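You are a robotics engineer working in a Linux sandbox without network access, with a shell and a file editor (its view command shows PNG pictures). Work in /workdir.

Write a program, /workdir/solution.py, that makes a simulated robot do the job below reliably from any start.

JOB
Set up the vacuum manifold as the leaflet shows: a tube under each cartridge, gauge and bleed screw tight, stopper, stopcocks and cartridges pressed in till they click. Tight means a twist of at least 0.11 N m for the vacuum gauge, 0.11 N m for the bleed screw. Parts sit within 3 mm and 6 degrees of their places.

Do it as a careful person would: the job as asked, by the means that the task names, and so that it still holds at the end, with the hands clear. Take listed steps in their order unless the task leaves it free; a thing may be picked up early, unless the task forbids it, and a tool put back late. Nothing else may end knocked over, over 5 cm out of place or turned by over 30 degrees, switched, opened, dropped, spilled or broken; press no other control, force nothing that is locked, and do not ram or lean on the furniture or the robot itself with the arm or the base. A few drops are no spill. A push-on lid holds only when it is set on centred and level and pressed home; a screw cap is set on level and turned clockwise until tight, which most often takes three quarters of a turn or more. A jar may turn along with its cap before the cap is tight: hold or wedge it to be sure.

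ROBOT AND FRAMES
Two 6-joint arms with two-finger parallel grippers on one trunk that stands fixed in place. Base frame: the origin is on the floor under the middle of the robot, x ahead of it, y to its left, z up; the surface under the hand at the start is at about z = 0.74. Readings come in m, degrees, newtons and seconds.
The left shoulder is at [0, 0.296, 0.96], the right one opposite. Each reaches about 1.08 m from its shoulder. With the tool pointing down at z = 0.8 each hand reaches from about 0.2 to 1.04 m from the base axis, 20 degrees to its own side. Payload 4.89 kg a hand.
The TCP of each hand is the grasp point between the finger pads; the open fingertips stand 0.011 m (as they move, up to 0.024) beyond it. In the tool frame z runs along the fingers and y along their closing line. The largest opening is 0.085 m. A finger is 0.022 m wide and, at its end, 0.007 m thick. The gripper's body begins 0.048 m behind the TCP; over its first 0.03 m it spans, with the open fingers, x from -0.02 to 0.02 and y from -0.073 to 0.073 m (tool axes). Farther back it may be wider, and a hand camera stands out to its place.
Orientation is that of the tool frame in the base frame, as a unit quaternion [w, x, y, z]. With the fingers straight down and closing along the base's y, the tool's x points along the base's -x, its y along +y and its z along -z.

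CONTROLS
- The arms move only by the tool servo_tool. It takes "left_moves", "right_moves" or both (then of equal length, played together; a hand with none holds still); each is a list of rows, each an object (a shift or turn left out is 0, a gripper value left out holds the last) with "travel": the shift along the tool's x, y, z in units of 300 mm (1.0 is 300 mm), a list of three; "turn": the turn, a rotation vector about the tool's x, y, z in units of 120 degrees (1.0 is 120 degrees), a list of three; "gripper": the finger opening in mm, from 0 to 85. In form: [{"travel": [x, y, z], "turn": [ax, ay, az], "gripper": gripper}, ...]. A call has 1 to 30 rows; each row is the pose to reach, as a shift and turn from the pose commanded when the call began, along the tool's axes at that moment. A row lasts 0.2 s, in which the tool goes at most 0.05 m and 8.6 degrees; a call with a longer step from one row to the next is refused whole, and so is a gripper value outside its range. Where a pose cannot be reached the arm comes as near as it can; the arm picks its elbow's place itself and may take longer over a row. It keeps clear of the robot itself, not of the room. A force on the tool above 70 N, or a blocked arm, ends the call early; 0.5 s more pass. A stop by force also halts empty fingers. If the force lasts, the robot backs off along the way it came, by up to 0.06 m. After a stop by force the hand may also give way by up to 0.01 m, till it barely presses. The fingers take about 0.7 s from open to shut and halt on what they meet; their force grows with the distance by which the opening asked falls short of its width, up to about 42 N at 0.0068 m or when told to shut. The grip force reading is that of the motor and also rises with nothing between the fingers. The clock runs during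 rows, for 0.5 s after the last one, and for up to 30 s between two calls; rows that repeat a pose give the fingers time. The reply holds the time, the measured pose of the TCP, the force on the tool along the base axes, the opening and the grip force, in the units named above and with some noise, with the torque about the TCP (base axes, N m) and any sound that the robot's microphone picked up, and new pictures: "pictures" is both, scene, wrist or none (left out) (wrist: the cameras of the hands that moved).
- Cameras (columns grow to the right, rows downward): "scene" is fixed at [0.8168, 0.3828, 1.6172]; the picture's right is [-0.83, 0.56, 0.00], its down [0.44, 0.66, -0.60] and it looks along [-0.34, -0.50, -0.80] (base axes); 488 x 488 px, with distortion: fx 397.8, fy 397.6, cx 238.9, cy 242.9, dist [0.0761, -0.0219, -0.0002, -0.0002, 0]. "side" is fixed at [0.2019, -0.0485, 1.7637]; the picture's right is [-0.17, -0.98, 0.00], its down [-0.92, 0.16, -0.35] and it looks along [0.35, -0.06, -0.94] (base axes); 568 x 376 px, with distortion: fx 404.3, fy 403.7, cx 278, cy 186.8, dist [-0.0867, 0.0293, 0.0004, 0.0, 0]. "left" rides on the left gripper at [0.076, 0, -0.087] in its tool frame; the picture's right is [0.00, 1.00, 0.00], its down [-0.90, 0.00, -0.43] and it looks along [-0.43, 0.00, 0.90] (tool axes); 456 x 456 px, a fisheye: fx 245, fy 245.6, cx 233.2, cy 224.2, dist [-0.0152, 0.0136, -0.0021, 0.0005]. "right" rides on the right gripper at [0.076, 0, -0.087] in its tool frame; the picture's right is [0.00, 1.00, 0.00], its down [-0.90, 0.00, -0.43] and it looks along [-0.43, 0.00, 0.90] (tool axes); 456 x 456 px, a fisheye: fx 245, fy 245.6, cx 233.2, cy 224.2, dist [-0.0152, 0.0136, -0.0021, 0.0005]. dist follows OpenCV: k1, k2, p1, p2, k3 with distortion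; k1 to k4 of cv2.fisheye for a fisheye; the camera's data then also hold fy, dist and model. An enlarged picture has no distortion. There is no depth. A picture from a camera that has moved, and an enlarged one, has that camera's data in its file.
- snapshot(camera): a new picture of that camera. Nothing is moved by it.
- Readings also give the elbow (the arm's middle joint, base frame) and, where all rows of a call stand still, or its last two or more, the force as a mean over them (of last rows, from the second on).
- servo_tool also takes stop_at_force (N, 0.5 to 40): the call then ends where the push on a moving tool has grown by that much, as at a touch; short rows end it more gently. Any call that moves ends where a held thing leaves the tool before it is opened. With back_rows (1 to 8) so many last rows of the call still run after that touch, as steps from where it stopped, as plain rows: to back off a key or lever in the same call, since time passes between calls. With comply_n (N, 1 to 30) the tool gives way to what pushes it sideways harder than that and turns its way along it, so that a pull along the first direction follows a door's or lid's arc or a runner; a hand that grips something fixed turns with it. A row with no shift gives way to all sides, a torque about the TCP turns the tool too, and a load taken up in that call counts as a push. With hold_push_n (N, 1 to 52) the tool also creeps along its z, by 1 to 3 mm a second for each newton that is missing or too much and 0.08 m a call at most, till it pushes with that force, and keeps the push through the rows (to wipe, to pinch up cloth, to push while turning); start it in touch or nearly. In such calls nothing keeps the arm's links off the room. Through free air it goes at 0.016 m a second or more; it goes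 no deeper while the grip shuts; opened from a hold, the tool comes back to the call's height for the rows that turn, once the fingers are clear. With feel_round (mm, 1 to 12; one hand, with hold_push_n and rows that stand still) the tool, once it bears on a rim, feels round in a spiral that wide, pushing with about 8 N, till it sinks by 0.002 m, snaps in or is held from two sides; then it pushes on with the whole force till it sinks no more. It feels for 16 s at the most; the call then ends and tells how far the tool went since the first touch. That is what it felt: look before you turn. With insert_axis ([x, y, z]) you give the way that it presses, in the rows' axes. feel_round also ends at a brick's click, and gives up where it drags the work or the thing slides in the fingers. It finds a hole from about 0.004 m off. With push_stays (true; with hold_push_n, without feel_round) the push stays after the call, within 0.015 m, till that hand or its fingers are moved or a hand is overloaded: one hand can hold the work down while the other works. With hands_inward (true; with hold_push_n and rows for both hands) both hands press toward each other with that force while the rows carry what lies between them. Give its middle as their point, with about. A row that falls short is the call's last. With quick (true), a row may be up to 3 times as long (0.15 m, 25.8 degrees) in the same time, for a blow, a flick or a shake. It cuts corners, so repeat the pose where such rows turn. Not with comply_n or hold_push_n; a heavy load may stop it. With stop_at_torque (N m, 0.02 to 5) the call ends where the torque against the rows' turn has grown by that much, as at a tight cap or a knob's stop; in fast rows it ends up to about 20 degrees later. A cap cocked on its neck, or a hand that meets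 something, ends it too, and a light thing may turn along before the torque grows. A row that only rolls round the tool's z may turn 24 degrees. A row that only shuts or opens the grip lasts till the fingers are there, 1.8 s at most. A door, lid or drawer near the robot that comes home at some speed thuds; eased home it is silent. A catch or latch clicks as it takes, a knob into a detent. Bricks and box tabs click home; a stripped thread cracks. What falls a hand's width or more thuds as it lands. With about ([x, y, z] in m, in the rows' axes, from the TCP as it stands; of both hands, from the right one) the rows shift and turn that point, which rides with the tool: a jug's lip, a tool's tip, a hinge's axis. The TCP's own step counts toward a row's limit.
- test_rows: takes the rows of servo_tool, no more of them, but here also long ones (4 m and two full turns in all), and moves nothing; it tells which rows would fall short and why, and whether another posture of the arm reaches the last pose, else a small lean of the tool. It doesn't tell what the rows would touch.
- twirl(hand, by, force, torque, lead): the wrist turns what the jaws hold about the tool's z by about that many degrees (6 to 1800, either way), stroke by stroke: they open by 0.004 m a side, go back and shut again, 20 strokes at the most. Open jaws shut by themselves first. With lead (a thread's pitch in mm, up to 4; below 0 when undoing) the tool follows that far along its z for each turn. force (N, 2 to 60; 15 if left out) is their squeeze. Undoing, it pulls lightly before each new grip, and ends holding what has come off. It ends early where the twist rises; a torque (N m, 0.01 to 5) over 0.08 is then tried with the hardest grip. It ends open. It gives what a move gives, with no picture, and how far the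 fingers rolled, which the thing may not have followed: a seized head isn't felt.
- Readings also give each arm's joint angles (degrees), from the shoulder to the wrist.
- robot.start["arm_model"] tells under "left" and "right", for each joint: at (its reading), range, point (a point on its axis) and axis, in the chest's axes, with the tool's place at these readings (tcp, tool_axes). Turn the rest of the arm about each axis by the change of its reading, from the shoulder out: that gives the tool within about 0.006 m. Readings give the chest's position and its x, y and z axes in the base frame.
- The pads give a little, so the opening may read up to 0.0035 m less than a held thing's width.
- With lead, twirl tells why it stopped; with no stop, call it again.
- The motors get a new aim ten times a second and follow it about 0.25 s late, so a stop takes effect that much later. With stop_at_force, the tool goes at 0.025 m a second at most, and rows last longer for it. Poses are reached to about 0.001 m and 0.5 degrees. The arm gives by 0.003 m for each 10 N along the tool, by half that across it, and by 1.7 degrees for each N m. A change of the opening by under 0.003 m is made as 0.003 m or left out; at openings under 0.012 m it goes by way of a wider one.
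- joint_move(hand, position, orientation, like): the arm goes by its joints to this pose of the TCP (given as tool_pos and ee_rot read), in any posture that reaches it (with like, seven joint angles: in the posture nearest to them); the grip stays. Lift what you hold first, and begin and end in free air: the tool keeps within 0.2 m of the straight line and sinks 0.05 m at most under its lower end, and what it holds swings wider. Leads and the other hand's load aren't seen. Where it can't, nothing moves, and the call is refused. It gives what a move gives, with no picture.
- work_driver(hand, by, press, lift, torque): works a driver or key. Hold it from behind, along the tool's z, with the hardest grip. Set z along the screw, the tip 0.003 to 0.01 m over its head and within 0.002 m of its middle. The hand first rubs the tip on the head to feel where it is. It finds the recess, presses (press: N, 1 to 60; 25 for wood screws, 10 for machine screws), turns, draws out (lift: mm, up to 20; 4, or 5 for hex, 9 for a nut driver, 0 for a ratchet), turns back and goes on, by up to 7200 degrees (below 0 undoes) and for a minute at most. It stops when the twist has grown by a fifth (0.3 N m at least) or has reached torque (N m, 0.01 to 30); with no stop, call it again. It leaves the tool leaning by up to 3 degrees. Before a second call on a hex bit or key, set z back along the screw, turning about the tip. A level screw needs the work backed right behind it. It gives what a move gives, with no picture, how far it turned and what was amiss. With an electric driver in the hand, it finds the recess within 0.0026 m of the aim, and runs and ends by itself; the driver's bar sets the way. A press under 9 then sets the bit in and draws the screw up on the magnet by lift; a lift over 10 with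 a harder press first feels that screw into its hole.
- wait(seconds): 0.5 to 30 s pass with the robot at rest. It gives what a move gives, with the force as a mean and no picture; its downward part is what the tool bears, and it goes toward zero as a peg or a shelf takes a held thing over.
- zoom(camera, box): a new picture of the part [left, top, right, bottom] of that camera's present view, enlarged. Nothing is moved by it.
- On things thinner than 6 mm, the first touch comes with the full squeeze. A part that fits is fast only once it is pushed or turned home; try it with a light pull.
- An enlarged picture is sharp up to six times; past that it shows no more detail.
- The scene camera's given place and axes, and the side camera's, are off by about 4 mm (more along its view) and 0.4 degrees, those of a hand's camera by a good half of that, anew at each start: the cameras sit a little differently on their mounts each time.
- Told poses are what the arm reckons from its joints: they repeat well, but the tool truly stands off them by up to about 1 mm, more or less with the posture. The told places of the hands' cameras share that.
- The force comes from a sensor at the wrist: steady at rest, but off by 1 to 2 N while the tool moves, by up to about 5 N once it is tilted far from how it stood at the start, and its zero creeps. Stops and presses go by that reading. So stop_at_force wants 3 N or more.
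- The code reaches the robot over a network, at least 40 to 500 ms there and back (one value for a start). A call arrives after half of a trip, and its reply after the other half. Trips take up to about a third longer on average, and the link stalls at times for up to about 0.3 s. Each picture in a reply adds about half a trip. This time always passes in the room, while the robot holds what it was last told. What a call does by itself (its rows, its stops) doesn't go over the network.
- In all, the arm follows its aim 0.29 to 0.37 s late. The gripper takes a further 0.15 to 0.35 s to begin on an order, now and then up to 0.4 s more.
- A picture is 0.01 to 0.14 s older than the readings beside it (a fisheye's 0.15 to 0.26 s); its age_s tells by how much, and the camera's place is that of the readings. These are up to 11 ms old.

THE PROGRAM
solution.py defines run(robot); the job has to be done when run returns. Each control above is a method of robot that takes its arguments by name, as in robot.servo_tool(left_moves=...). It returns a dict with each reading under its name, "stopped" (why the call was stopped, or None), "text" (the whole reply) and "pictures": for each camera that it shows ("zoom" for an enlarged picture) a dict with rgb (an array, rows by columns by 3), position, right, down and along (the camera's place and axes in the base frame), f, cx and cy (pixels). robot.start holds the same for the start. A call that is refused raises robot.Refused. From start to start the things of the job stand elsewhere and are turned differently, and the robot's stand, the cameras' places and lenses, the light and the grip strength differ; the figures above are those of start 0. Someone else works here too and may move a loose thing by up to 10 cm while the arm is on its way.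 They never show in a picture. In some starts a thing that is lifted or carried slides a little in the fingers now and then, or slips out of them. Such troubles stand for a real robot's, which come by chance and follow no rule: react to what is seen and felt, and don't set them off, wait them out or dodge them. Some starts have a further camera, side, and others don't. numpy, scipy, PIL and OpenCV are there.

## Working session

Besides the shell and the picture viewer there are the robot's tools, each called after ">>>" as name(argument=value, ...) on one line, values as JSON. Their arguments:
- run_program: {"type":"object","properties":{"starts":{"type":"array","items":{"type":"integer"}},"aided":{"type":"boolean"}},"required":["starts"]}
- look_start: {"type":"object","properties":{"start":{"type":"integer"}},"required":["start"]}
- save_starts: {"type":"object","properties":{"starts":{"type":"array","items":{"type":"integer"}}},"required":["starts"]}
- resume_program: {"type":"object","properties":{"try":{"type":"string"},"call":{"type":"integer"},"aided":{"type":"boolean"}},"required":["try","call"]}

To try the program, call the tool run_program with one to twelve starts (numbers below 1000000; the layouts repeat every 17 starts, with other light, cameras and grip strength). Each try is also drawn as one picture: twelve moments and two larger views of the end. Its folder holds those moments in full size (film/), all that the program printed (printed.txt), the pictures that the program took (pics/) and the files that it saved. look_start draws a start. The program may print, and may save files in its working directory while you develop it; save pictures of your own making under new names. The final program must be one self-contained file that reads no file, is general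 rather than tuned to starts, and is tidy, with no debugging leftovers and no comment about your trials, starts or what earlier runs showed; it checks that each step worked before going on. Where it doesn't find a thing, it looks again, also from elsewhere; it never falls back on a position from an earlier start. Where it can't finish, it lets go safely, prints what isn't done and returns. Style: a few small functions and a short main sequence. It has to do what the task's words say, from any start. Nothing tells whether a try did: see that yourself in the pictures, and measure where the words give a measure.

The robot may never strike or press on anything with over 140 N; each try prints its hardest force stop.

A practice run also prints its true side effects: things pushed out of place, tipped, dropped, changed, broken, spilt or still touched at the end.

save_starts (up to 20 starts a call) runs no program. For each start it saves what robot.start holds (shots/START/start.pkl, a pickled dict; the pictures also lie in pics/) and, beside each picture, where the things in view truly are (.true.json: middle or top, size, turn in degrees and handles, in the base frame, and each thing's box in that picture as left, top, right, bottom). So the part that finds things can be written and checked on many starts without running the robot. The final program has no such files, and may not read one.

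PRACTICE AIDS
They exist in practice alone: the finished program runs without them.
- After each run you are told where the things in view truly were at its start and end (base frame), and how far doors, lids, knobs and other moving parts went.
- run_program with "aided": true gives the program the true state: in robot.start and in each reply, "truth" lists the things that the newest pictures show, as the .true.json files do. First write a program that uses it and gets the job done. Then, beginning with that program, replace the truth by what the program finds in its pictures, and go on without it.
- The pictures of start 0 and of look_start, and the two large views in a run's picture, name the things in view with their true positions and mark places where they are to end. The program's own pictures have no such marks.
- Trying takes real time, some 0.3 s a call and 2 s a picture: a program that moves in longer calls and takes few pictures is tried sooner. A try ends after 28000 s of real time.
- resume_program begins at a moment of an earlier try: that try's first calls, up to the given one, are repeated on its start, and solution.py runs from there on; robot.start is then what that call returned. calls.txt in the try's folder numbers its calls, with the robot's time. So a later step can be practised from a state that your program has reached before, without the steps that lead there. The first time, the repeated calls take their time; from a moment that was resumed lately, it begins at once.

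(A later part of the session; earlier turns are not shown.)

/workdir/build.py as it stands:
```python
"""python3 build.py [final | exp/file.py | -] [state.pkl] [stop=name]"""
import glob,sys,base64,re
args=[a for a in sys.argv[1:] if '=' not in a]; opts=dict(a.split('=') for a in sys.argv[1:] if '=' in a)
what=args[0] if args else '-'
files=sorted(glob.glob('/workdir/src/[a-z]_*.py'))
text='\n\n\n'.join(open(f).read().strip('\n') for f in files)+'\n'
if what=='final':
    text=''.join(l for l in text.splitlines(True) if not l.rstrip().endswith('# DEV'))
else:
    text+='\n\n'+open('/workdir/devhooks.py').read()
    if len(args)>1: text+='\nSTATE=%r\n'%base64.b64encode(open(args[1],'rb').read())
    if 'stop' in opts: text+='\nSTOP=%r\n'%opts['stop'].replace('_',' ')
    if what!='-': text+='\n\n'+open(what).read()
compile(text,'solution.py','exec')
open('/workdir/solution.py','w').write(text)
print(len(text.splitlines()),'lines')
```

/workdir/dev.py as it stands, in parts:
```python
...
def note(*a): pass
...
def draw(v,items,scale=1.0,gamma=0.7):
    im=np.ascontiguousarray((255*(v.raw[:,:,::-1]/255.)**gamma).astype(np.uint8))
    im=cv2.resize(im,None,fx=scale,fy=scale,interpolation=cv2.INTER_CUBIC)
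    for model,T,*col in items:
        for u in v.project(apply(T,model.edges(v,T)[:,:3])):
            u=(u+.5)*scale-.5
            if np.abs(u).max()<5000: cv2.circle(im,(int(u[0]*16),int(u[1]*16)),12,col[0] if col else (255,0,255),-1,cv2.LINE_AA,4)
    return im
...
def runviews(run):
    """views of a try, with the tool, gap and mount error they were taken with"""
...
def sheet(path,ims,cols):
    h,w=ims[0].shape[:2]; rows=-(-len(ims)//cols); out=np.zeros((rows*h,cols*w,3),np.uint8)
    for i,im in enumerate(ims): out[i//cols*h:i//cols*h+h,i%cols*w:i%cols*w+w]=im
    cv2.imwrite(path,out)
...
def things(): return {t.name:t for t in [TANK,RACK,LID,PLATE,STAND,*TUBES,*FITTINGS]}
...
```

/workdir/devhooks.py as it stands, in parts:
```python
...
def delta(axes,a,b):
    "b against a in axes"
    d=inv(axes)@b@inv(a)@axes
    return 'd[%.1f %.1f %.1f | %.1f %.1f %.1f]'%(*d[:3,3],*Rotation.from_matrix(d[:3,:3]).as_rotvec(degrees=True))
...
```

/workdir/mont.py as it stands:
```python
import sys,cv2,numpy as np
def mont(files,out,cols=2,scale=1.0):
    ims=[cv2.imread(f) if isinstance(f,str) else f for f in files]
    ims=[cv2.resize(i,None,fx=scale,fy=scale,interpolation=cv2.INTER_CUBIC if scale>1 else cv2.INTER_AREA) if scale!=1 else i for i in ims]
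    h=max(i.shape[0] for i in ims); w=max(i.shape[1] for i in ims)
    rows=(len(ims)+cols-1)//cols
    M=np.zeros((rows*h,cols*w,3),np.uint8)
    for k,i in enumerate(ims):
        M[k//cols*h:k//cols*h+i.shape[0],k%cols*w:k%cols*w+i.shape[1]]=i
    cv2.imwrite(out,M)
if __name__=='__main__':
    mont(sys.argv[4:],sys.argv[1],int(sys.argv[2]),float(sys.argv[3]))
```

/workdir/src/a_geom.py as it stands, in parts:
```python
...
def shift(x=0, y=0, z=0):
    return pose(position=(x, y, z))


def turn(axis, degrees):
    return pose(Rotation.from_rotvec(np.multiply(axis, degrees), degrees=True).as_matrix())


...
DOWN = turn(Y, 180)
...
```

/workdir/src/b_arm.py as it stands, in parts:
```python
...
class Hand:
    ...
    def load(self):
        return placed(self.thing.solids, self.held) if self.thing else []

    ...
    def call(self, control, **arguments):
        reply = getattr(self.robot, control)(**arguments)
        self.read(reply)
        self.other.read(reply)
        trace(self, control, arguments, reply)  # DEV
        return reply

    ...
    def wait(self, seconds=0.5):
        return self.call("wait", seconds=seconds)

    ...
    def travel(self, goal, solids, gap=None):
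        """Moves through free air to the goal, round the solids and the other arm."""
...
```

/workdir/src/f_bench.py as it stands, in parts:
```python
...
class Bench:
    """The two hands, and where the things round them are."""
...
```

```bash
cd /workdir && cat > fits.py <<'E'
"""python3 fits.py run n1 n2 ... : draws the fits whose first view number is >= n1 ..., or a range a-b"""
from dev import *
run='runs/'+sys.argv[1]; V={v.n:v for v in runviews(run)}; T=things()
F=[]; f=open(run+'/fits.pkl','rb')
while True:
    try: F.append(pickle.load(f))
    except EOFError: break
want=[]
for a in sys.argv[2:]:
    if '-' in a: lo,hi=map(int,a.split('-')); want+=[n for n in V if lo<=n<=hi]
    else: want.append(int(a))
ims=[]
for n in want:
    v=V[n]; items=[(T[r['thing']],r['frame']) for r in F if n in r['views']]
    im=draw(v,items,1.0 if len(want)>6 else 1.3,.75); cv2.putText(im,str(n),(5,20),0,.7,(0,255,255),2); ims.append(im)
sheet('v/a.png',ims,4 if len(ims)>6 else min(3,len(ims)))
E
grep '##' runs/010_start0/log.txt | cut -c1-170 | head -90
```

```text
## mount [-1.19  0.03  0.98] 0.80
## mount [ 1.33 -0.09  1.56] 0.76
## sight parts plate 0.96 (639.8 -307.0 747.9 yaw -0.1 tilt 0.0)
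## sight tank 0.67 (620.2 -17.6 748.1 yaw -91.7 tilt 0.0)
## sight rack 0.93 (723.8 -24.7 742.7 yaw 88.6 tilt 0.0)
## sight lid 0.81 (498.4 -24.7 739.5 yaw -87.6 tilt 0.0)
## sight tube stand 0.00 False
## sight tube stand 0.50 (561.6 197.3 738.4 yaw 176.6 tilt 0.0)
## ===== rack call 12 t 19.50
## plan rack right seat w 6 room 47.71 (721.4 -125.7 819.9 yaw 178.6 tilt 180.0)
## measure rack [np.float64(0.79)] (723.4 -24.8 739.9 yaw 88.7 tilt 0.0) was (723.8 -24.7 742.7 yaw 88.6 tilt 0.0)
## plan rack right seat w 6 room 47.32 (721.1 -125.8 817.1 yaw 178.7 tilt 180.0)
## carrier tank 0.60 (617.4 -15.7 740.7 yaw -91.5 tilt 0.0) d[-1.8 -2.8 -7.4 | 0.0 -0.0 0.1]
## held rack 0.84 d[-0.5 0.9 0.5 | -0.4 -0.3 -0.2]
## set in rack -0.41
## seated rack 0.79 d[-0.1 -0.4 -0.2 | -0.0 -0.0 -0.1]
## ===== tube 1 call 36 t 51.40
## plan tube 1 left seat w 16 room 13.71 (637.5 192.8 821.6 yaw 176.6 tilt 180.0)
## measure tube 1 [np.float64(0.6)] (636.0 194.7 742.9 yaw 176.6 tilt 0.4) was (637.5 192.8 742.4 yaw 176.6 tilt 0.0)
## plan tube 1 left seat w 16 room 15.74 (635.4 194.8 822.1 yaw 176.6 tilt 179.6)
## carrier rack 0.87 (616.5 -13.7 749.4 yaw 88.3 tilt 0.0) d[2.1 1.4 -0.1 | -0.0 0.0 0.0]
## held tube 1 0.55 d[-0.3 -1.3 -0.3 | -0.6 0.5 -0.0]
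## set in tube 1 -1.76
## seated tube 1 0.48 d[0.4 -0.3 0.3 | -0.2 0.4 0.0]
## ===== tube 2 call 59 t 91.60
## plan tube 2 left seat w 16 room 2.90 (599.5 195.1 821.6 yaw 86.6 tilt 180.0)
## measure tube 2 [np.float64(0.64)] (596.1 197.1 743.2 yaw 176.6 tilt 0.5) was (599.5 195.1 742.4 yaw 176.6 tilt 0.0)
## plan tube 2 left seat w 16 room 3.32 (596.1 197.8 822.3 yaw 56.6 tilt 179.5)
## measure tube 2 [np.float64(0.66)] (595.6 197.3 743.4 yaw 176.6 tilt 0.8) was (596.1 197.1 743.2 yaw 176.6 tilt 0.5)
## plan tube 2 left seat w 16 room 3.42 (596.2 198.2 822.5 yaw 56.6 tilt 179.2)
## carrier rack 0.82 (616.2 -13.6 749.2 yaw 88.3 tilt 0.0) d[0.0 0.3 -0.1 | -0.0 -0.0 -0.1]
## held tube 2 0.47 d[-0.5 -0.8 -0.3 | 0.7 1.0 -0.0]
## set in tube 2 -1.51
## seated tube 2 0.44 d[-0.2 -1.4 0.7 | -0.6 -0.3 0.0]
## ===== tube 3 call 85 t 131.40
## plan tube 3 left seat w 16 room 2.90 (561.6 197.3 821.6 yaw 86.6 tilt 180.0)
## measure tube 3 [np.float64(0.64)] (557.4 199.7 743.3 yaw 176.6 tilt 0.4) was (561.6 197.3 742.4 yaw 176.6 tilt 0.0)
## plan tube 3 left seat w 16 room 2.64 (557.4 200.4 822.5 yaw 56.6 tilt 179.6)
## measure tube 3 [np.float64(0.61)] (556.9 200.0 743.2 yaw 176.6 tilt 0.9) was (557.4 199.7 743.3 yaw 176.6 tilt 0.4)
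## plan tube 3 left seat w 16 room 2.93 (557.7 200.9 822.4 yaw 56.6 tilt 179.1)
## carrier rack 0.70 (616.2 -12.9 749.5 yaw 88.3 tilt 0.0) d[0.8 0.0 0.3 | -0.0 -0.0 -0.0]
## held tube 3 0.49 d[-0.3 -0.7 -0.1 | 0.1 1.0 0.0]
## set in tube 3 -1.54
## seated tube 3 0.49 d[0.3 -1.4 0.2 | -0.5 -0.1 0.0]
## ===== tube 4 call 111 t 170.40
## plan tube 4 left seat w 16 room 2.90 (523.7 199.5 821.6 yaw 86.6 tilt 180.0)
## measure tube 4 [np.float64(0.34)] (518.2 201.9 742.1 yaw 176.6 tilt 0.4) was (523.7 199.5 742.4 yaw 176.6 tilt 0.0)
## plan tube 4 left seat w 16 room 5.69 (518.8 201.9 821.3 yaw 41.6 tilt 179.6)
## measure tube 4 [np.float64(0.63)] (518.1 203.1 743.3 yaw 176.6 tilt 0.7) was (518.2 201.9 742.1 yaw 176.6 tilt 0.4)
## plan tube 4 left seat w 16 room 6.74 (518.9 203.6 822.5 yaw 41.6 tilt 179.3)
## carrier rack 0.59 (615.9 -13.0 748.8 yaw 88.3 tilt 0.0) d[-0.1 0.3 -0.7 | -0.0 0.0 0.0]
## held tube 4 0.54 d[-0.4 -1.2 -0.5 | 0.9 0.9 -0.0]
## set in tube 4 -1.42
## seated tube 4 0.42 d[-0.6 -1.6 1.0 | -0.6 -0.4 0.0]
## ===== tube 5 call 137 t 209.70
## plan tube 5 left seat w 16 room 27.58 (485.7 201.8 821.6 yaw 86.6 tilt 180.0)
## measure tube 5 [np.float64(0.11)] (482.5 202.3 742.5 yaw 176.7 tilt 0.6) was (485.7 201.8 742.4 yaw 176.6 tilt 0.0)
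## TROUBLE the tube 5 is not where it was
## sight tube stand 0.75 (556.5 201.4 738.3 yaw 176.4 tilt 0.0)
## plan tube 5 left seat w 16 room 27.58 (480.7 206.2 821.5 yaw 86.4 tilt 180.0)
## measure tube 5 [np.float64(0.59)] (479.4 204.8 743.0 yaw 176.4 tilt 0.6) was (480.7 206.2 742.3 yaw 176.4 tilt 0.0)
## plan tube 5 left seat w 16 room 28.16 (479.6 205.6 822.2 yaw 86.4 tilt 179.4)
## carrier rack 0.46 (616.0 -11.5 749.3 yaw 88.3 tilt 0.0) d[1.4 -0.0 0.5 | -0.0 -0.0 0.0]
## sight rack 0.66 (617.8 -14.9 750.8 yaw 88.4 tilt 0.0)
## TROUBLE the rack is not where it was
## carrier rack 0.43 (615.8 -11.6 749.2 yaw 88.4 tilt 0.0) d[3.3 2.2 -1.6 | -0.0 -0.0 0.0]
## sight rack 0.51 (618.3 12.9 751.9 yaw 88.3 tilt 0.0)
## TROUBLE the rack is not where it was
## carrier rack 0.27 (616.4 16.9 752.1 yaw 88.4 tilt 0.0) d[4.0 2.1 0.3 | -0.0 0.0 0.0]
## sight rack 0.64 (617.7 -14.7 751.0 yaw 88.4 tilt 0.0)
## TROUBLE the rack is not where it was
## carrier rack 0.44 (615.8 -11.4 749.4 yaw 88.3 tilt 0.0) d[3.3 2.1 -1.6 | -0.0 -0.0 -0.1]
## sight rack 0.65 (617.4 -14.6 750.4 yaw 88.3 tilt 0.0)
## TROUBLE the rack is not where it was
## carrier rack 0.43 (615.8 -11.6 749.2 yaw 88.3 tilt 0.0) d[2.9 1.6 -1.2 | -0.0 -0.0 -0.1]
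## sight rack 0.52 (618.5 12.9 751.8 yaw 88.4 tilt 0.0)
## TROUBLE the rack is not where it was
```

```bash
cd /workdir && head -90 runs/010_start15/log.txt | cut -c1-220
```

```text
1 2.4s l servo moves=8 -> (399.8 339.8 1099.6 yaw 180.0 tilt 179.9) gap 50.4 F[ 0.5 -0.1 -0.5] T[ 0.03  0.05 -0.01]  head pan, tilt: [-10.8, 41.0]
2 3.5s l wait seconds=0.5 -> (399.9 339.8 1099.6 yaw 180.0 tilt 180.0) gap 50.4 F[ 0.4  0.1 -0.2] T[ 0.01  0.05 -0.02]  head pan, tilt: [-10.8, 41.0]
3 zoom l f=600
## mount [1.49 0.2  5.16] 0.84
4 6.1s r servo moves=8 -> (400.1 -340.4 1099.8 yaw 180.0 tilt 180.0) gap 50.4 F[-0.3  0.4  0.1] T[-0.04 -0.02  0.  ]  head pan, tilt: [-10.8, 41.0]
5 7.2s r wait seconds=0.5 -> (400.2 -340.4 1099.8 yaw -179.9 tilt 180.0) gap 50.4 F[-0.2  0.   0. ] T[ 0.02 -0.02  0.  ]  head pan, tilt: [-10.8, 41.0]
6 zoom r f=600
## mount [ 0.41 -0.96 -2.24] 0.81
7 11.6s r servo moves=17 -> (889.9 -365.6 1047.5 yaw 149.7 tilt 175.9) gap 85.3 F[-0.7  0.  -0.2] T[ 0.01 -0.1   0.01]  head pan, tilt: [-10.8, 41.0]
8 zoom r f=259
## sight parts plate 0.78 (834.5 -303.5 745.4 yaw 0.0 tilt 0.0)
9 14.8s r servo moves=9 -> (900.6 -87.0 1045.1 yaw 120.5 tilt 165.6) gap 85.3 F[-0.7 -0.6 -0.1] T[ 0.08 -0.09  0.  ]  head pan, tilt: [-10.8, 41.0]
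10 zoom r f=259
## sight tank 0.70 (818.1 -12.4 744.1 yaw -88.4 tilt 0.0)
## sight rack 0.87 (925.2 -34.7 741.6 yaw 91.1 tilt 0.0)
## sight lid 0.48 (664.3 66.2 733.5 yaw 104.1 tilt 0.0)
## sight tube stand 0.37 (907.5 209.4 739.5 yaw -6.8 tilt 0.0)
11 19.0s r servo moves=7 -> (719.2 -53.8 1053.6 yaw 119.8 tilt 175.9) gap 85.3 F[-0.5  0.2  0.1] T[-0.02 -0.07  0.  ]  head pan, tilt: [-10.8, 41.0]
12 zoom r f=259
## sight lid 0.89 (647.2 145.9 739.9 yaw 104.2 tilt 0.0)
## sight tube stand 0.22 (656.4 151.1 741.5 yaw 82.7 tilt 0.0)
13 24.0s r servo moves=14 -> (400.5 -339.6 1099.4 yaw 179.9 tilt 179.8) gap 85.3 F[ 0.   0.  -0.1] T[0.01 0.02 0.01]  head pan, tilt: [-10.8, 41.0]
14 28.4s l servo moves=18 -> (899.2 257.2 1053.6 yaw -60.1 tilt 176.0) gap 85.3 F[-0.1  0.   0.2] T[ 0.02  0.01 -0.01]  head pan, tilt: [-10.8, 41.0]
15 zoom l f=258
## sight tube stand 0.57 (868.1 211.1 737.9 yaw -6.8 tilt 0.0)
## ===== rack call 15 t 28.40
## plan rack left seat w 6 room 36.17 (917.1 66.1 818.0 yaw 1.1 tilt 165.0)
16 34.2s l servo moves=21 -> (920.8 157.1 951.1 yaw 142.4 tilt 171.5) gap 36.0 F[ 0.7 -0.3  0.3] T[ 0.05  0.09 -0.01]  head pan, tilt: [-10.8, 41.0]
17 39.1s l servo moves=21 -> (906.3 65.7 862.0 yaw 1.3 tilt 165.1) gap 36.0 F[ 0.8 -0.1  0.4] T[ 0.01  0.14 -0.01]  head pan, tilt: [-10.8, 41.0]
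18 zoom l f=436
19 zoom l f=488
## measure rack [np.float64(0.84)] (925.1 -38.8 740.1 yaw 91.0 tilt 0.0) was (925.2 -34.7 741.6 yaw 91.1 tilt 0.0)
## plan rack left seat w 6 room 35.69 (917.1 62.0 816.5 yaw 1.0 tilt 165.0)
20 41.0s l servo moves=3 -> (905.5 61.6 859.7 yaw 1.2 tilt 165.0) gap 26.0 F[ 1.  -0.1  0.2] T[0.03 0.16 0.  ]  head pan, tilt: [-10.8, 41.0]
21 43.4s l servo moves=8 stop_at_force=8 -> (914.6 62.2 824.7 yaw 0.9 tilt 164.8) gap 26.0 F[0.9 0.4 0.7] T[-0.02  0.14 -0.05]  head pan, tilt: [-10.8, 41.0]
22 45.5s l servo moves=7 stop_at_force=6 -> (917.2 62.0 816.0 yaw 0.6 tilt 164.8) gap 26.0 F[0.4 0.  0.6] T[ 0.    0.07 -0.02]  head pan, tilt: [-10.8, 41.0]
23 47.3s l servo moves=2 -> (917.3 62.1 816.1 yaw 0.8 tilt 164.8) gap 6.0 F[0.7 0.3 1.2] T[-0.01  0.11  0.03]  head pan, tilt: [-10.8, 41.0]
24 48.7s l servo moves=3 -> (916.9 62.1 829.8 yaw 0.6 tilt 164.9) gap 6.0 F[ 1.   0.  -1.8] T[ 0.18  0.17 -0.02]  head pan, tilt: [-10.8, 41.0]
25 50.6s l servo moves=6 -> (905.6 61.8 873.5 yaw 0.6 tilt 165.0) gap 6.0 F[ 0.9 -0.2 -1.7] T[ 0.22  0.15 -0.03]  head pan, tilt: [-10.8, 41.0]
26 53.7s l servo moves=11 -> (688.8 84.7 944.0 yaw 1.6 tilt 164.9) gap 6.0 F[ 1.1  0.  -1.4] T[ 0.18  0.18 -0.01]  head pan, tilt: [-10.8, 41.0]
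27 zoom l f=818
28 zoom l f=612
## carrier tank 0.73 (817.1 -15.4 740.5 yaw -88.3 tilt 0.0) d[2.9 -1.1 -3.6 | 0.0 0.0 0.0]
29 56.3s l servo moves=7 -> (808.3 85.6 925.2 yaw 1.6 tilt 164.8) gap 6.0 F[ 0.7  0.  -1.2] T[ 0.17  0.14 -0.01]  head pan, tilt: [-10.8, 41.0]
30 zoom l f=375
31 zoom l f=330
## held rack 0.74 d[-0.5 1.6 2.6 | -0.9 -0.3 -0.4]
32 58.4s l servo moves=3 -> (807.5 87.1 915.9 yaw 1.8 tilt 164.6) gap 6.0 F[ 1.  -0.3 -1.2] T[0.23 0.18 0.  ]  head pan, tilt: [-10.8, 41.0]
33 60.6s l servo moves=18 stop_at_force=6 -> (807.5 86.8 892.4 yaw 2.7 tilt 164.1) gap 6.4 F[1.2 0.2 0.8] T[-0.39  0.14  0.01] stopped in row 8 (left hand): the force on the tool changed by as much as was asked; the comm
## set in rack 69.62
34 62.6s l servo moves=6 -> (807.8 86.2 922.0 yaw 2.5 tilt 164.4) gap 6.0 F[ 0.7  0.2 -1.9] T[ 0.17  0.12 -0.03]  head pan, tilt: [-10.8, 41.0]
## TROUBLE the rack caught on its way in
35 64.4s l servo moves=5 -> (688.0 84.1 937.4 yaw 2.0 tilt 164.3) gap 6.0 F[ 1.3 -0.3 -1.3] T[ 0.24  0.23 -0.03]  head pan, tilt: [-10.8, 41.0]
36 zoom l f=814
37 zoom l f=624
## carrier tank 0.73 (816.9 -15.4 740.4 yaw -88.3 tilt 0.0) d[0.0 -0.3 -0.1 | -0.0 0.0 -0.0]
38 67.0s l servo moves=7 -> (807.7 87.7 922.8 yaw 2.3 tilt 164.7) gap 6.0 F[ 0.6 -0.2 -1.6] T[ 0.21  0.11 -0.02]  head pan, tilt: [-10.8, 41.0]
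39 zoom l f=375
40 zoom l f=321
## held rack 0.84 d[0.4 0.3 0.0 | -0.1 0.1 -0.0]
41 69.1s l servo moves=3 -> (807.3 87.3 915.4 yaw 2.1 tilt 164.6) gap 6.0 F[ 1.  -0.1 -1.1] T[ 0.19  0.17 -0.01]  head pan, tilt: [-10.8, 41.0]
42 70.5s l servo moves=3 -> (807.4 87.4 915.8 yaw 2.1 tilt 164.6) gap 6.0 F[ 0.9  0.  -1.2] T[ 0.18  0.16 -0.01]  head pan, tilt: [-10.8, 41.0]
43 71.8s l servo moves=3 -> (808.2 87.4 916.1 yaw 2.1 tilt 164.5) gap 6.0 F[ 0.8  0.2 -1. ] T[ 0.16  0.16 -0.02]  head pan, tilt: [-10.8, 41.0]
44 74.0s l servo moves=18 stop_at_force=6 -> (807.9 86.8 892.9 yaw 2.8 tilt 164.1) gap 6.0 F[ 1.  -0.1  0.5] T[-0.26  0.17 -0.03] stopped in row 8 (left hand): the force on the tool changed by as much as was asked; the c
## set in rack 70.21
45 76.0s l servo moves=6 -> (807.9 87.1 921.8 yaw 2.6 tilt 164.2) gap 6.0 F[ 1.1  0.  -1.9] T[ 0.2   0.14 -0.02]  head pan, tilt: [-10.8, 41.0]
## TROUBLE the rack caught on its way in
46 79.5s l servo moves=12 -> (505.2 2.5 853.4 yaw 47.4 tilt 164.8) gap 6.0 F[ 0.8 -0.3 -1.4] T[0.14 0.26 0.02]  head pan, tilt: [-10.8, 41.0]
47 83.6s l servo moves=24 stop_at_force=4 -> (505.4 2.8 826.4 yaw 47.1 tilt 164.5) gap 6.0 F[ 0.7 -0.4 -1.3] T[0.11 0.14 0.02] stopped in row 17 (left hand): the force on the tool changed by as much as was asked; the com
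48 85.4s l servo moves=2 -> (505.3 2.8 825.9 yaw 46.9 tilt 164.5) gap 26.0 F[ 0.4 -0.3  0.3] T[ 0.02  0.06 -0.02]  head pan, tilt: [-10.8, 41.0]
49 87.3s l servo moves=6 -> (496.6 -5.5 869.4 yaw 46.9 tilt 164.5) gap 26.0 F[ 0.4  0.  -0.3] T[ 0.    0.03 -0.04]  head pan, tilt: [-10.8, 41.0]
## TROUBLE the rack can't be seated as it is held
## plan rack left seat w 6 room 70.00 (511.2 6.0 817.2 yaw 46.5 tilt 180.0)
50 89.2s l servo moves=5 -> (511.7 6.1 862.1 yaw 46.7 tilt 179.7) gap 36.0 F[-0.2 -0.1 -0.2] T[ 0.01 -0.03 -0.04]  head pan, tilt: [-10.8, 41.0]
51 zoom l f=434
52 zoom l f=484
## measure rack [np.float64(0.19)] (583.6 -68.3 737.0 yaw 136.8 tilt 0.0) was (584.5 -63.5 740.0 yaw 136.5 tilt 0.0)
## TROUBLE the rack is not where it was
53 91.6s l servo moves=6 -> (523.9 -98.3 972.8 yaw 29.9 tilt 176.3) gap 85.3 F[-0.1 -0.1 -0.3] T[ 0.01 -0.01 -0.03]  head pan, tilt: [-10.8, 41.0]
54 zoom l f=267
## sight rack 0.89 (598.2 -53.9 740.9 yaw 137.2 tilt 0.0)
## plan rack left seat w 6 room 70.00 (524.1 14.7 818.1 yaw 47.2 tilt 180.0)
55 94.2s l servo moves=6 -> (524.2 14.8 863.2 yaw 47.3 tilt 179.7) gap 36.0 F[ 0.2 -0.5  0. ] T[ 0.08  0.03 -0.02]  head pan, tilt: [-10.8, 41.0]
56 zoom l f=433
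57 zoom l f=486
## measure rack [np.float64(0.82)] (598.1 -53.7 740.1 yaw 137.0 tilt 0.0) was (598.2 -53.9 740.9 yaw 137.2 tilt 0.0)
## plan rack left seat w 6 room 70.00 (524.2 15.2 817.3 yaw 47.0 tilt 180.0)
58 96.0s l servo moves=3 -> (524.1 14.8 862.3 yaw 46.8 tilt 179.7) gap 26.0 F[0.  0.1 0.2] T[ 0.    0.   -0.02]  head pan, tilt: [-10.8, 41.0]
59 98.5s l servo moves=8 stop_at_force=8 -> (524.1 15.4 825.0 yaw 47.2 tilt 179.9) gap 26.0 F[ 0.2 -0.1  0.5] T[ 0.04  0.03 -0.02]  head pan, tilt: [-10.8, 41.0]
60 100.5s l servo moves=6 stop_at_force=6 -> (524.4 15.2 817.2 yaw 47.2 tilt 179.9) gap 26.0 F[-0.2  0.   0.3] T[ 0.02 -0.02 -0.03]  head pan, tilt: [-10.8, 41.0]
```

```bash
cd /workdir && sed -n '/===== tube 2/,/===== tube 3/p' runs/010_start0/log.txt | sed 's/head pan.*//' | cut -c1-170; sed -i "s/np.float64//" devhooks.py; python3 fits.py 010_start0 60-85 152-156
```

```text
## ===== tube 2 call 59 t 91.60
## plan tube 2 left seat w 16 room 2.90 (599.5 195.1 821.6 yaw 86.6 tilt 180.0)
60 95.3s l servo moves=10 -> (599.0 195.4 866.0 yaw 86.9 tilt 179.7) gap 38.1 F[ 0.7 -0.4  0.2] T[0.07 0.09 0.01]  
61 zoom l f=660
62 96.8s l servo moves=4 -> (629.4 193.2 881.0 yaw 86.4 tilt 179.7) gap 38.1 F[0.8 0.4 0.3] T[-0.07  0.1   0.  ]  
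63 zoom l f=692
## measure tube 2 [np.float64(0.64)] (596.1 197.1 743.2 yaw 176.6 tilt 0.5) was (599.5 195.1 742.4 yaw 176.6 tilt 0.0)
## plan tube 2 left seat w 16 room 3.32 (596.1 197.8 822.3 yaw 56.6 tilt 179.5)
64 99.7s l servo moves=6 -> (596.8 197.7 867.9 yaw 56.9 tilt 179.5) gap 38.1 F[ 1.5 -0.2  0. ] T[0.06 0.2  0.01]  
65 zoom l f=660
66 101.3s l servo moves=4 -> (620.5 181.7 882.2 yaw 56.5 tilt 179.7) gap 38.1 F[ 1.  -0.3  0.5] T[0.05 0.14 0.  ]  
67 zoom l f=693
## measure tube 2 [np.float64(0.66)] (595.6 197.3 743.4 yaw 176.6 tilt 0.8) was (596.1 197.1 743.2 yaw 176.6 tilt 0.5)
## plan tube 2 left seat w 16 room 3.42 (596.2 198.2 822.5 yaw 56.6 tilt 179.2)
68 103.7s l servo moves=4 -> (596.9 198.9 867.4 yaw 56.5 tilt 179.0) gap 28.0 F[ 1.  -0.2  0. ] T[0.04 0.13 0.01]  
69 105.9s l servo moves=8 stop_at_force=8 -> (596.5 198.4 831.0 yaw 57.0 tilt 179.0) gap 28.0 F[ 0.8 -0.2  0.3] T[0.04 0.1  0.02]  
70 108.0s l servo moves=7 stop_at_force=6 -> (595.8 197.2 821.9 yaw 56.3 tilt 179.4) gap 28.0 F[ 0.9 -0.4  0.5] T[0.06 0.13 0.01]  
71 109.6s l servo moves=2 -> (596.7 198.3 822.1 yaw 56.3 tilt 179.3) gap 15.7 F[ 1.6 -0.5  0.3] T[0.02 0.09 0.01]  
72 111.7s l servo moves=7 -> (595.6 198.2 861.6 yaw 56.3 tilt 179.4) gap 15.7 F[0.4 0.2 0.6] T[-0.02  0.05 -0.01]  
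73 113.6s l servo moves=6 -> (596.1 198.8 907.4 yaw 56.3 tilt 179.4) gap 15.7 F[ 1.3  0.3 -0.2] T[-0.04  0.17 -0.01]  
74 116.6s l servo moves=11 -> (616.2 -55.6 927.6 yaw 88.2 tilt 179.7) gap 15.7 F[0.7 0.6 0.4] T[-0.09  0.1   0.  ]  
75 zoom l f=686
76 zoom l f=440
## carrier rack 0.82 (616.2 -13.6 749.2 yaw 88.3 tilt 0.0) d[0.0 0.3 -0.1 | -0.0 -0.0 -0.1]
77 zoom l f=495
## held tube 2 0.47 d[-0.5 -0.8 -0.3 | 0.7 1.0 -0.0]
78 118.5s l servo moves=3 -> (616.4 -55.5 921.2 yaw 87.7 tilt 179.2) gap 15.7 F[1.2 0.7 0. ] T[-0.09  0.15  0.01]  
79 119.8s l servo moves=3 -> (616.5 -55.7 920.1 yaw 88.2 tilt 179.2) gap 15.7 F[1.1 0.3 0.1] T[-0.03  0.14  0.01]  
80 121.0s l servo moves=3 -> (615.7 -55.0 921.1 yaw 88.2 tilt 179.2) gap 15.7 F[ 1.   0.6 -0.3] T[-0.07  0.13  0.02]  
81 125.1s l servo moves=17 stop_at_force=6 -> (616.2 -55.8 841.1 yaw 87.7 tilt 179.7) gap 15.7 F[ 0.3 -0.5  0.4] T[0.07 0.03 0.01]  
82 127.9s l servo moves=11 stop_at_force=5 -> (616.4 -55.5 831.3 yaw 87.7 tilt 178.9) gap 15.7 F[ 1.1 -0.6  1.3] T[0.09 0.15 0.01] stopped in row 11 (left hand): the forc
## set in tube 2 -1.51
83 129.3s l servo moves=2 -> (616.4 -55.5 831.3 yaw 87.7 tilt 178.9) gap 28.3 F[ 1.  -0.5  0.5] T[0.08 0.15 0.01]  
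84 131.4s l servo moves=7 -> (616.7 -54.6 885.9 yaw 87.7 tilt 178.9) gap 28.3 F[ 0.9  0.2 -0.4] T[-0.03  0.11 -0.01]  
85 zoom l f=682
## seated tube 2 0.44 d[-0.2 -1.4 0.7 | -0.6 -0.3 0.0]
## ===== tube 3 call 85 t 131.40
```

View /workdir/v/a.png

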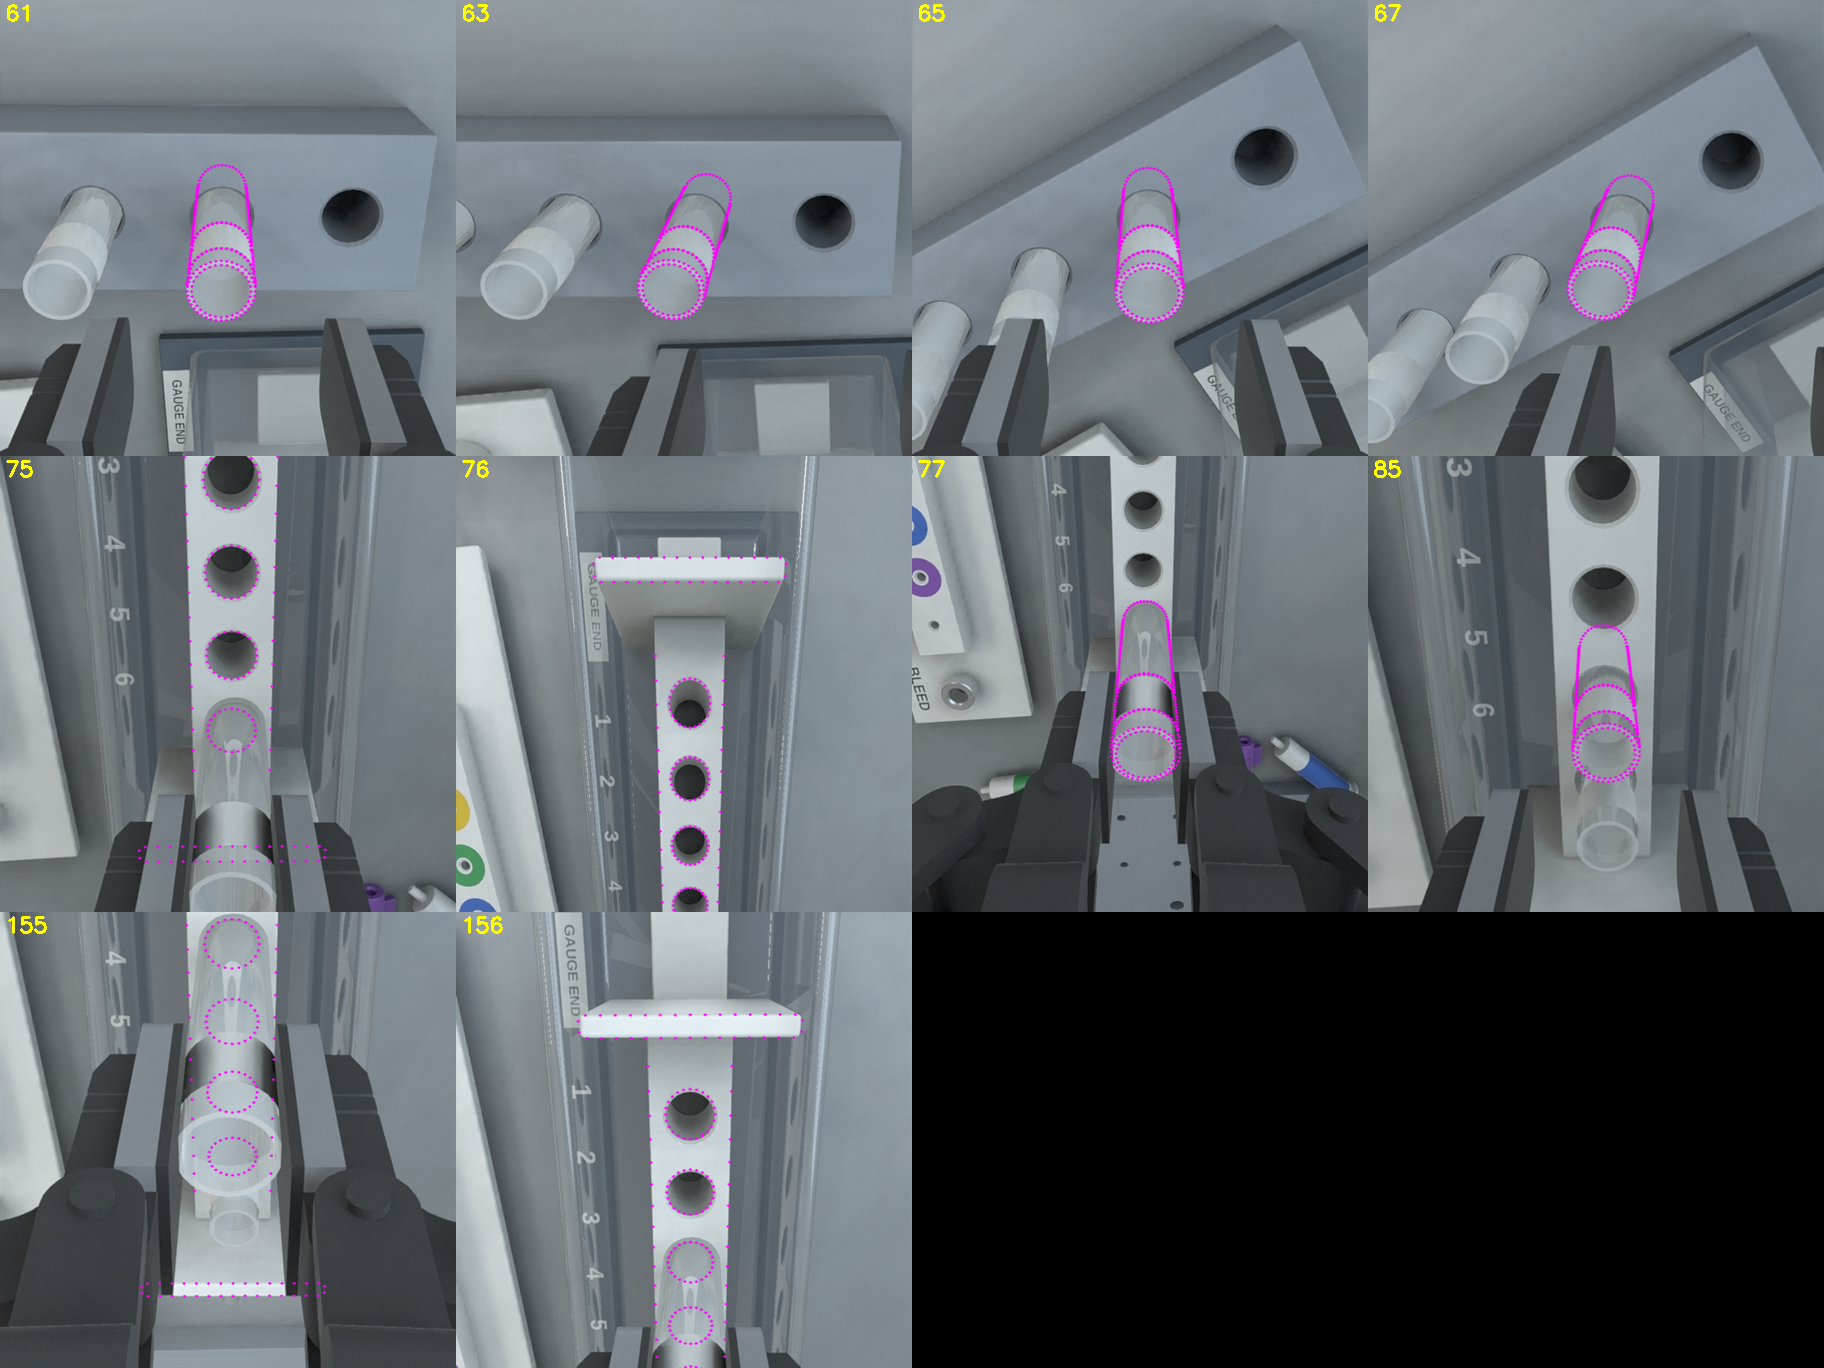

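```bash
cd /workdir && ls runs/010_start0; sed -n 60,72p runs/010_start0/calls.txt | cut -c1-400; grep -m3 'stopped in row' runs/010_start0/log.txt | cut -c100-700
```

```text
calls.txt
film
film.png
fits.pkl
log.txt
pics
printed.txt
solution.py
state_rack.pkl
state_tube_1.pkl
state_tube_2.pkl
state_tube_3.pkl
state_tube_4.pkl
state_tube_5.pkl
views.pkl
60 95.3 s servo_tool
61 95.3 s zoom
62 96.8 s servo_tool
63 96.9 s zoom
64 99.7 s servo_tool
65 99.8 s zoom
66 101.3 s servo_tool
67 101.3 s zoom
68 103.7 s servo_tool
69 105.9 s servo_tool
70 108.0 s servo_tool
71 109.6 s servo_tool
72 111.7 s servo_tool
.  -0.3  0.4] T[-0.16 -0.02  0.02] stopped in row 9 (right hand): the force on the tool changed by as much as was asked; the commanded pose now lies on the row's line, as far along as the tool got stopped in row 9 (right hand): the force on the tool changed by as much as was asked; the commanded pose now lies on the row's line, as far along as the tool got
.1 -0.6  1.3] T[0.09 0.15 0.01] stopped in row 11 (left hand): the force on the tool changed by as much as was asked; the commanded pose now lies on the row's line, as far along as the tool got stopped in row 11 (left hand): the force on the tool changed by as much as was asked; the commanded pose now lies on the row's line, as far along as the tool got
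.4 0.4 0.7] T[-0.07  0.04  0.02] stopped in row 11 (left hand): the force on the tool changed by as much as was asked; the commanded pose now lies on the row's line, as far along as the tool got stopped in row 11 (left hand): the force on the tool changed by as much as was asked; the commanded pose now lies on the row's line, as far along as the tool got
```

```bash
cd /workdir && cat > exp/e7.py <<'E'
def run(robot):
    b=Bench(robot); h=b.hands[0]
    h.travel(shift(616,-15,960)@turn(Z,90)@DOWN,[]); h.wait(1)
    cmd=h.tool.copy(); out=[]
    def mv(d,n=1,rest=2,tag='',**o):
        nonlocal cmd
        rows=[{'travel':(np.array(d[:3])*min(1,(k+1)/n)/300).tolist(),'turn':(np.array(d[3:] or (0,0,0))*min(1,(k+1)/n)/120).tolist()} for k in range(n+rest)]
        h.call('servo_tool',left_moves=rows,**o); cmd=cmd@shift(*d[:3])@turn(d[3:] or (0,0,0),1)
        note(tag,d,delta(cmd,cmd,h.tool))
    def w(): h.wait(.5); note('wait',delta(cmd,cmd,h.tool))
    for k in range(4):
        mv((0,0,10),tag='z'); w(); mv((0,0,-10),tag='z'); w()
    for s in (1,-1):
        for k in range(10): mv((0.25*s,0,0),tag='x')
    for k in range(3): mv((0,0,20),14,tag='slow',stop_at_force=5); mv((0,0,0),tag='still'); mv((0,0,-20),2,tag='up')
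    for k in range(3): mv((0,30,0),2,tag='y'); mv((0,0,0),rest=8,tag='still'); mv((0,-30,0),2,rest=8,tag='y long')
    for k in range(4): mv((0,0,0,0,0.3,0),tag='ry')
    print('\n'.join(l[3:].strip() for l in open('log.txt') if l.startswith('##')))
E
python3 build.py exp/e7.py
```

```text
1504 lines
```

>>> run_program(starts=[0])

```text
start 0: the program ran to its end; ended at 94 s after 60 calls; force stops 0; side effects: none; picture: runs/011_start0/film.png
truly, at the start (base frame, m): manifold tank middle [0.616, -0.025, 0.788], turned -92.0 degrees; collection rack middle [0.723, -0.024, 0.778], turned -91.0 degrees; manifold lid middle [0.498, -0.024, 0.755], turned -87.0 degrees; collection tube middle [0.484, 0.203, 0.781], turned -93.0 degrees; collection tube middle [0.522, 0.201, 0.781], turned -93.0 degrees; collection tube middle [0.56, 0.198, 0.781], turned -93.0 degrees; collection tube middle [0.598, 0.196, 0.781], turned -93.0 degrees; collection tube middle [0.636, 0.194, 0.781], turned -93.0 degrees; red stopcock middle [0.752, -0.328, 0.745], turned -109.0 degrees; red cartridge middle [0.448, -0.382, 0.749], turned -104.0 degrees; yellow stopcock middle [0.408, -0.158, 0.745], turned 19.0 degrees; yellow cartridge middle [0.814, -0.105, 0.749], turned -107.0 degrees; green stopcock middle [0.742, -0.437, 0.745], turned 43.0 degrees; green cartridge middle [0.532, -0.228, 0.749], turned -171.0 degrees; blue stopcock middle [0.576, -0.449, 0.745], turned 83.0 degrees; blue cartridge middle [0.727, -0.219, 0.749], turned 52.0 degrees
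truly, at the end (base frame, m): manifold tank middle [0.616, -0.025, 0.788], turned -92.0 degrees; collection rack middle [0.723, -0.024, 0.778], turned -91.0 degrees; manifold lid middle [0.498, -0.024, 0.755], turned -87.0 degrees; collection tube middle [0.484, 0.203, 0.781], turned -93.0 degrees; collection tube middle [0.522, 0.201, 0.781], turned -93.0 degrees; collection tube middle [0.56, 0.198, 0.781], turned -93.0 degrees; collection tube middle [0.598, 0.196, 0.781], turned -93.0 degrees; collection tube middle [0.636, 0.194, 0.781], turned -93.0 degrees; red stopcock middle [0.752, -0.328, 0.745], turned -109.0 degrees; red cartridge middle [0.448, -0.382, 0.749], turned -104.0 degrees; yellow stopcock middle [0.408, -0.158, 0.745], turned 19.0 degrees; yellow cartridge middle [0.814, -0.105, 0.749], turned -107.0 degrees; green stopcock middle [0.742, -0.437, 0.745], turned 43.0 degrees; green cartridge middle [0.532, -0.228, 0.749], turned -171.0 degrees; blue stopcock middle [0.576, -0.449, 0.745], turned 83.0 degrees; blue cartridge middle [0.727, -0.219, 0.749], turned 52.0 degrees
.2 0.3 0.0 | 0.0 0.0 0.0]
wait d[0.2 0.2 0.1 | 0.0 0.0 0.0]
z (0, 0, 10) d[0.3 0.1 -0.4 | 0.0 0.0 0.0]
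wait d[0.2 0.1 -0.4 | 0.0 0.0 0.0]
z (0, 0, -10) d[0.2 0.3 0.4 | 0.0 0.0 0.0]
wait d[0.2 0.3 0.4 | 0.0 0.0 0.0]
z (0, 0, 10) d[0.3 0.2 -0.7 | 0.0 0.0 0.0]
wait d[0.3 0.3 -0.7 | 0.0 0.0 0.0]
z (0, 0, -10) d[0.2 0.3 -0.3 | 0.0 0.0 0.0]
wait d[0.2 0.3 -0.2 | 0.0 0.0 0.0]
z (0, 0, 10) d[0.4 0.1 -0.7 | 0.0 0.0 0.0]
wait d[0.4 0.2 -0.6 | 0.0 0.0 0.0]
z (0, 0, -10) d[0.2 0.4 0.2 | 0.0 0.0 0.0]
wait d[0.2 0.4 0.2 | 0.0 0.0 0.0]
x (0.25, 0, 0) d[-0.1 0.4 0.2 | 0.0 0.0 0.0]
x (0.25, 0, 0) d[-0.3 0.4 0.2 | 0.0 0.0 0.0]
x (0.25, 0, 0) d[-0.6 0.4 0.2 | 0.0 0.0 0.0]
x (0.25, 0, 0) d[-0.3 -0.3 0.2 | 0.0 0.0 0.0]
x (0.25, 0, 0) d[-0.5 -0.3 0.2 | 0.0 0.0 0.0]
x (0.25, 0, 0) d[0.2 0.2 0.3 | 0.0 0.0 0.0]
x (0.25, 0, 0) d[-0.2 0.1 0.3 | 0.0 0.0 0.0]
x (0.25, 0, 0) d[-0.4 0.1 0.3 | 0.0 0.0 0.0]
x (0.25, 0, 0) d[-0.7 0.1 0.3 | 0.0 0.0 0.0]
x (0.25, 0, 0) d[-0.9 0.1 0.3 | 0.0 0.0 0.0]
x (-0.25, 0, 0) d[-0.7 0.1 0.3 | 0.0 0.0 0.0]
x (-0.25, 0, 0) d[-0.4 0.1 0.3 | 0.0 0.0 0.0]
x (-0.25, 0, 0) d[-0.2 0.1 0.3 | 0.0 0.0 0.0]
x (-0.25, 0, 0) d[0.1 0.1 0.3 | 0.0 0.0 0.0]
x (-0.25, 0, 0) d[0.3 0.1 0.3 | 0.0 0.0 0.0]
x (-0.25, 0, 0) d[0.0 -0.5 0.3 | 0.0 0.0 0.0]
x (-0.25, 0, 0) d[0.3 -0.5 0.3 | 0.0 0.0 0.0]
x (-0.25, 0, 0) d[0.5 -0.5 0.3 | 0.0 0.0 0.0]
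x (-0.25, 0, 0) d[-0.2 0.3 0.2 | 0.0 0.0 0.0]
x (-0.25, 0, 0) d[0.2 0.3 0.2 | 0.0 0.0 0.0]
slow (0, 0, 20) d[-0.3 -0.2 0.2 | 0.0 0.0 0.0]
still (0, 0, 0) d[-0.3 -0.2 0.1 | 0.0 0.0 0.0]
up (0, 0, -20) d[-0.4 0.2 0.1 | 0.0 0.0 0.0]
slow (0, 0, 20) d[-0.4 -0.2 -0.1 | 0.0 0.0 0.0]
still (0, 0, 0) d[-0.3 -0.2 -0.2 | 0.0 0.0 0.0]
up (0, 0, -20) d[-0.2 0.1 -0.2 | 0.0 0.0 0.0]
slow (0, 0, 20) d[0.0 -0.2 -0.1 | 0.0 0.0 0.0]
still (0, 0, 0) d[0.0 -0.2 -0.2 | 0.0 0.0 0.0]
up (0, 0, -20) d[0.0 -0.1 0.1 | 0.0 0.0 0.0]
y (0, 30, 0) d[0.0 0.1 0.1 | 0.0 0.0 0.0]
still (0, 0, 0) d[0.0 0.1 0.2 | 0.0 0.0 0.0]
y long (0, -30, 0) d[-0.1 -0.2 -0.2 | 0.0 0.0 0.0]
y (0, 30, 0) d[0.1 -0.4 -0.1 | 0.0 0.0 0.0]
still (0, 0, 0) d[0.1 -0.4 -0.1 | 0.0 0.0 0.0]
y long (0, -30, 0) d[-0.1 -0.6 -0.4 | 0.0 0.0 0.0]
y (0, 30, 0) d[0.2 0.2 -0.4 | 0.0 0.0 0.0]
still (0, 0, 0) d[0.2 0.2 -0.3 | 0.0 0.0 0.0]
y long (0, -30, 0) d[-0.1 0.5 -0.3 | 0.0 0.0 0.0]
ry (0, 0, 0, 0, 0.3, 0) d[-0.1 0.5 -0.3 | 0.0 -0.3 -0.0]
ry (0, 0, 0, 0, 0.3, 0) d[0.3 -0.2 -0.1 | 0.2 0.0 0.0]
ry (0, 0, 0, 0, 0.3, 0) d[0.3 -0.2 -0.1 | 0.2 -0.3 0.0]
ry (0, 0, 0, 0, 0.3, 0) d[0.2 -0.3 -0.1 | -0.2 -0.1 -0.0]
```

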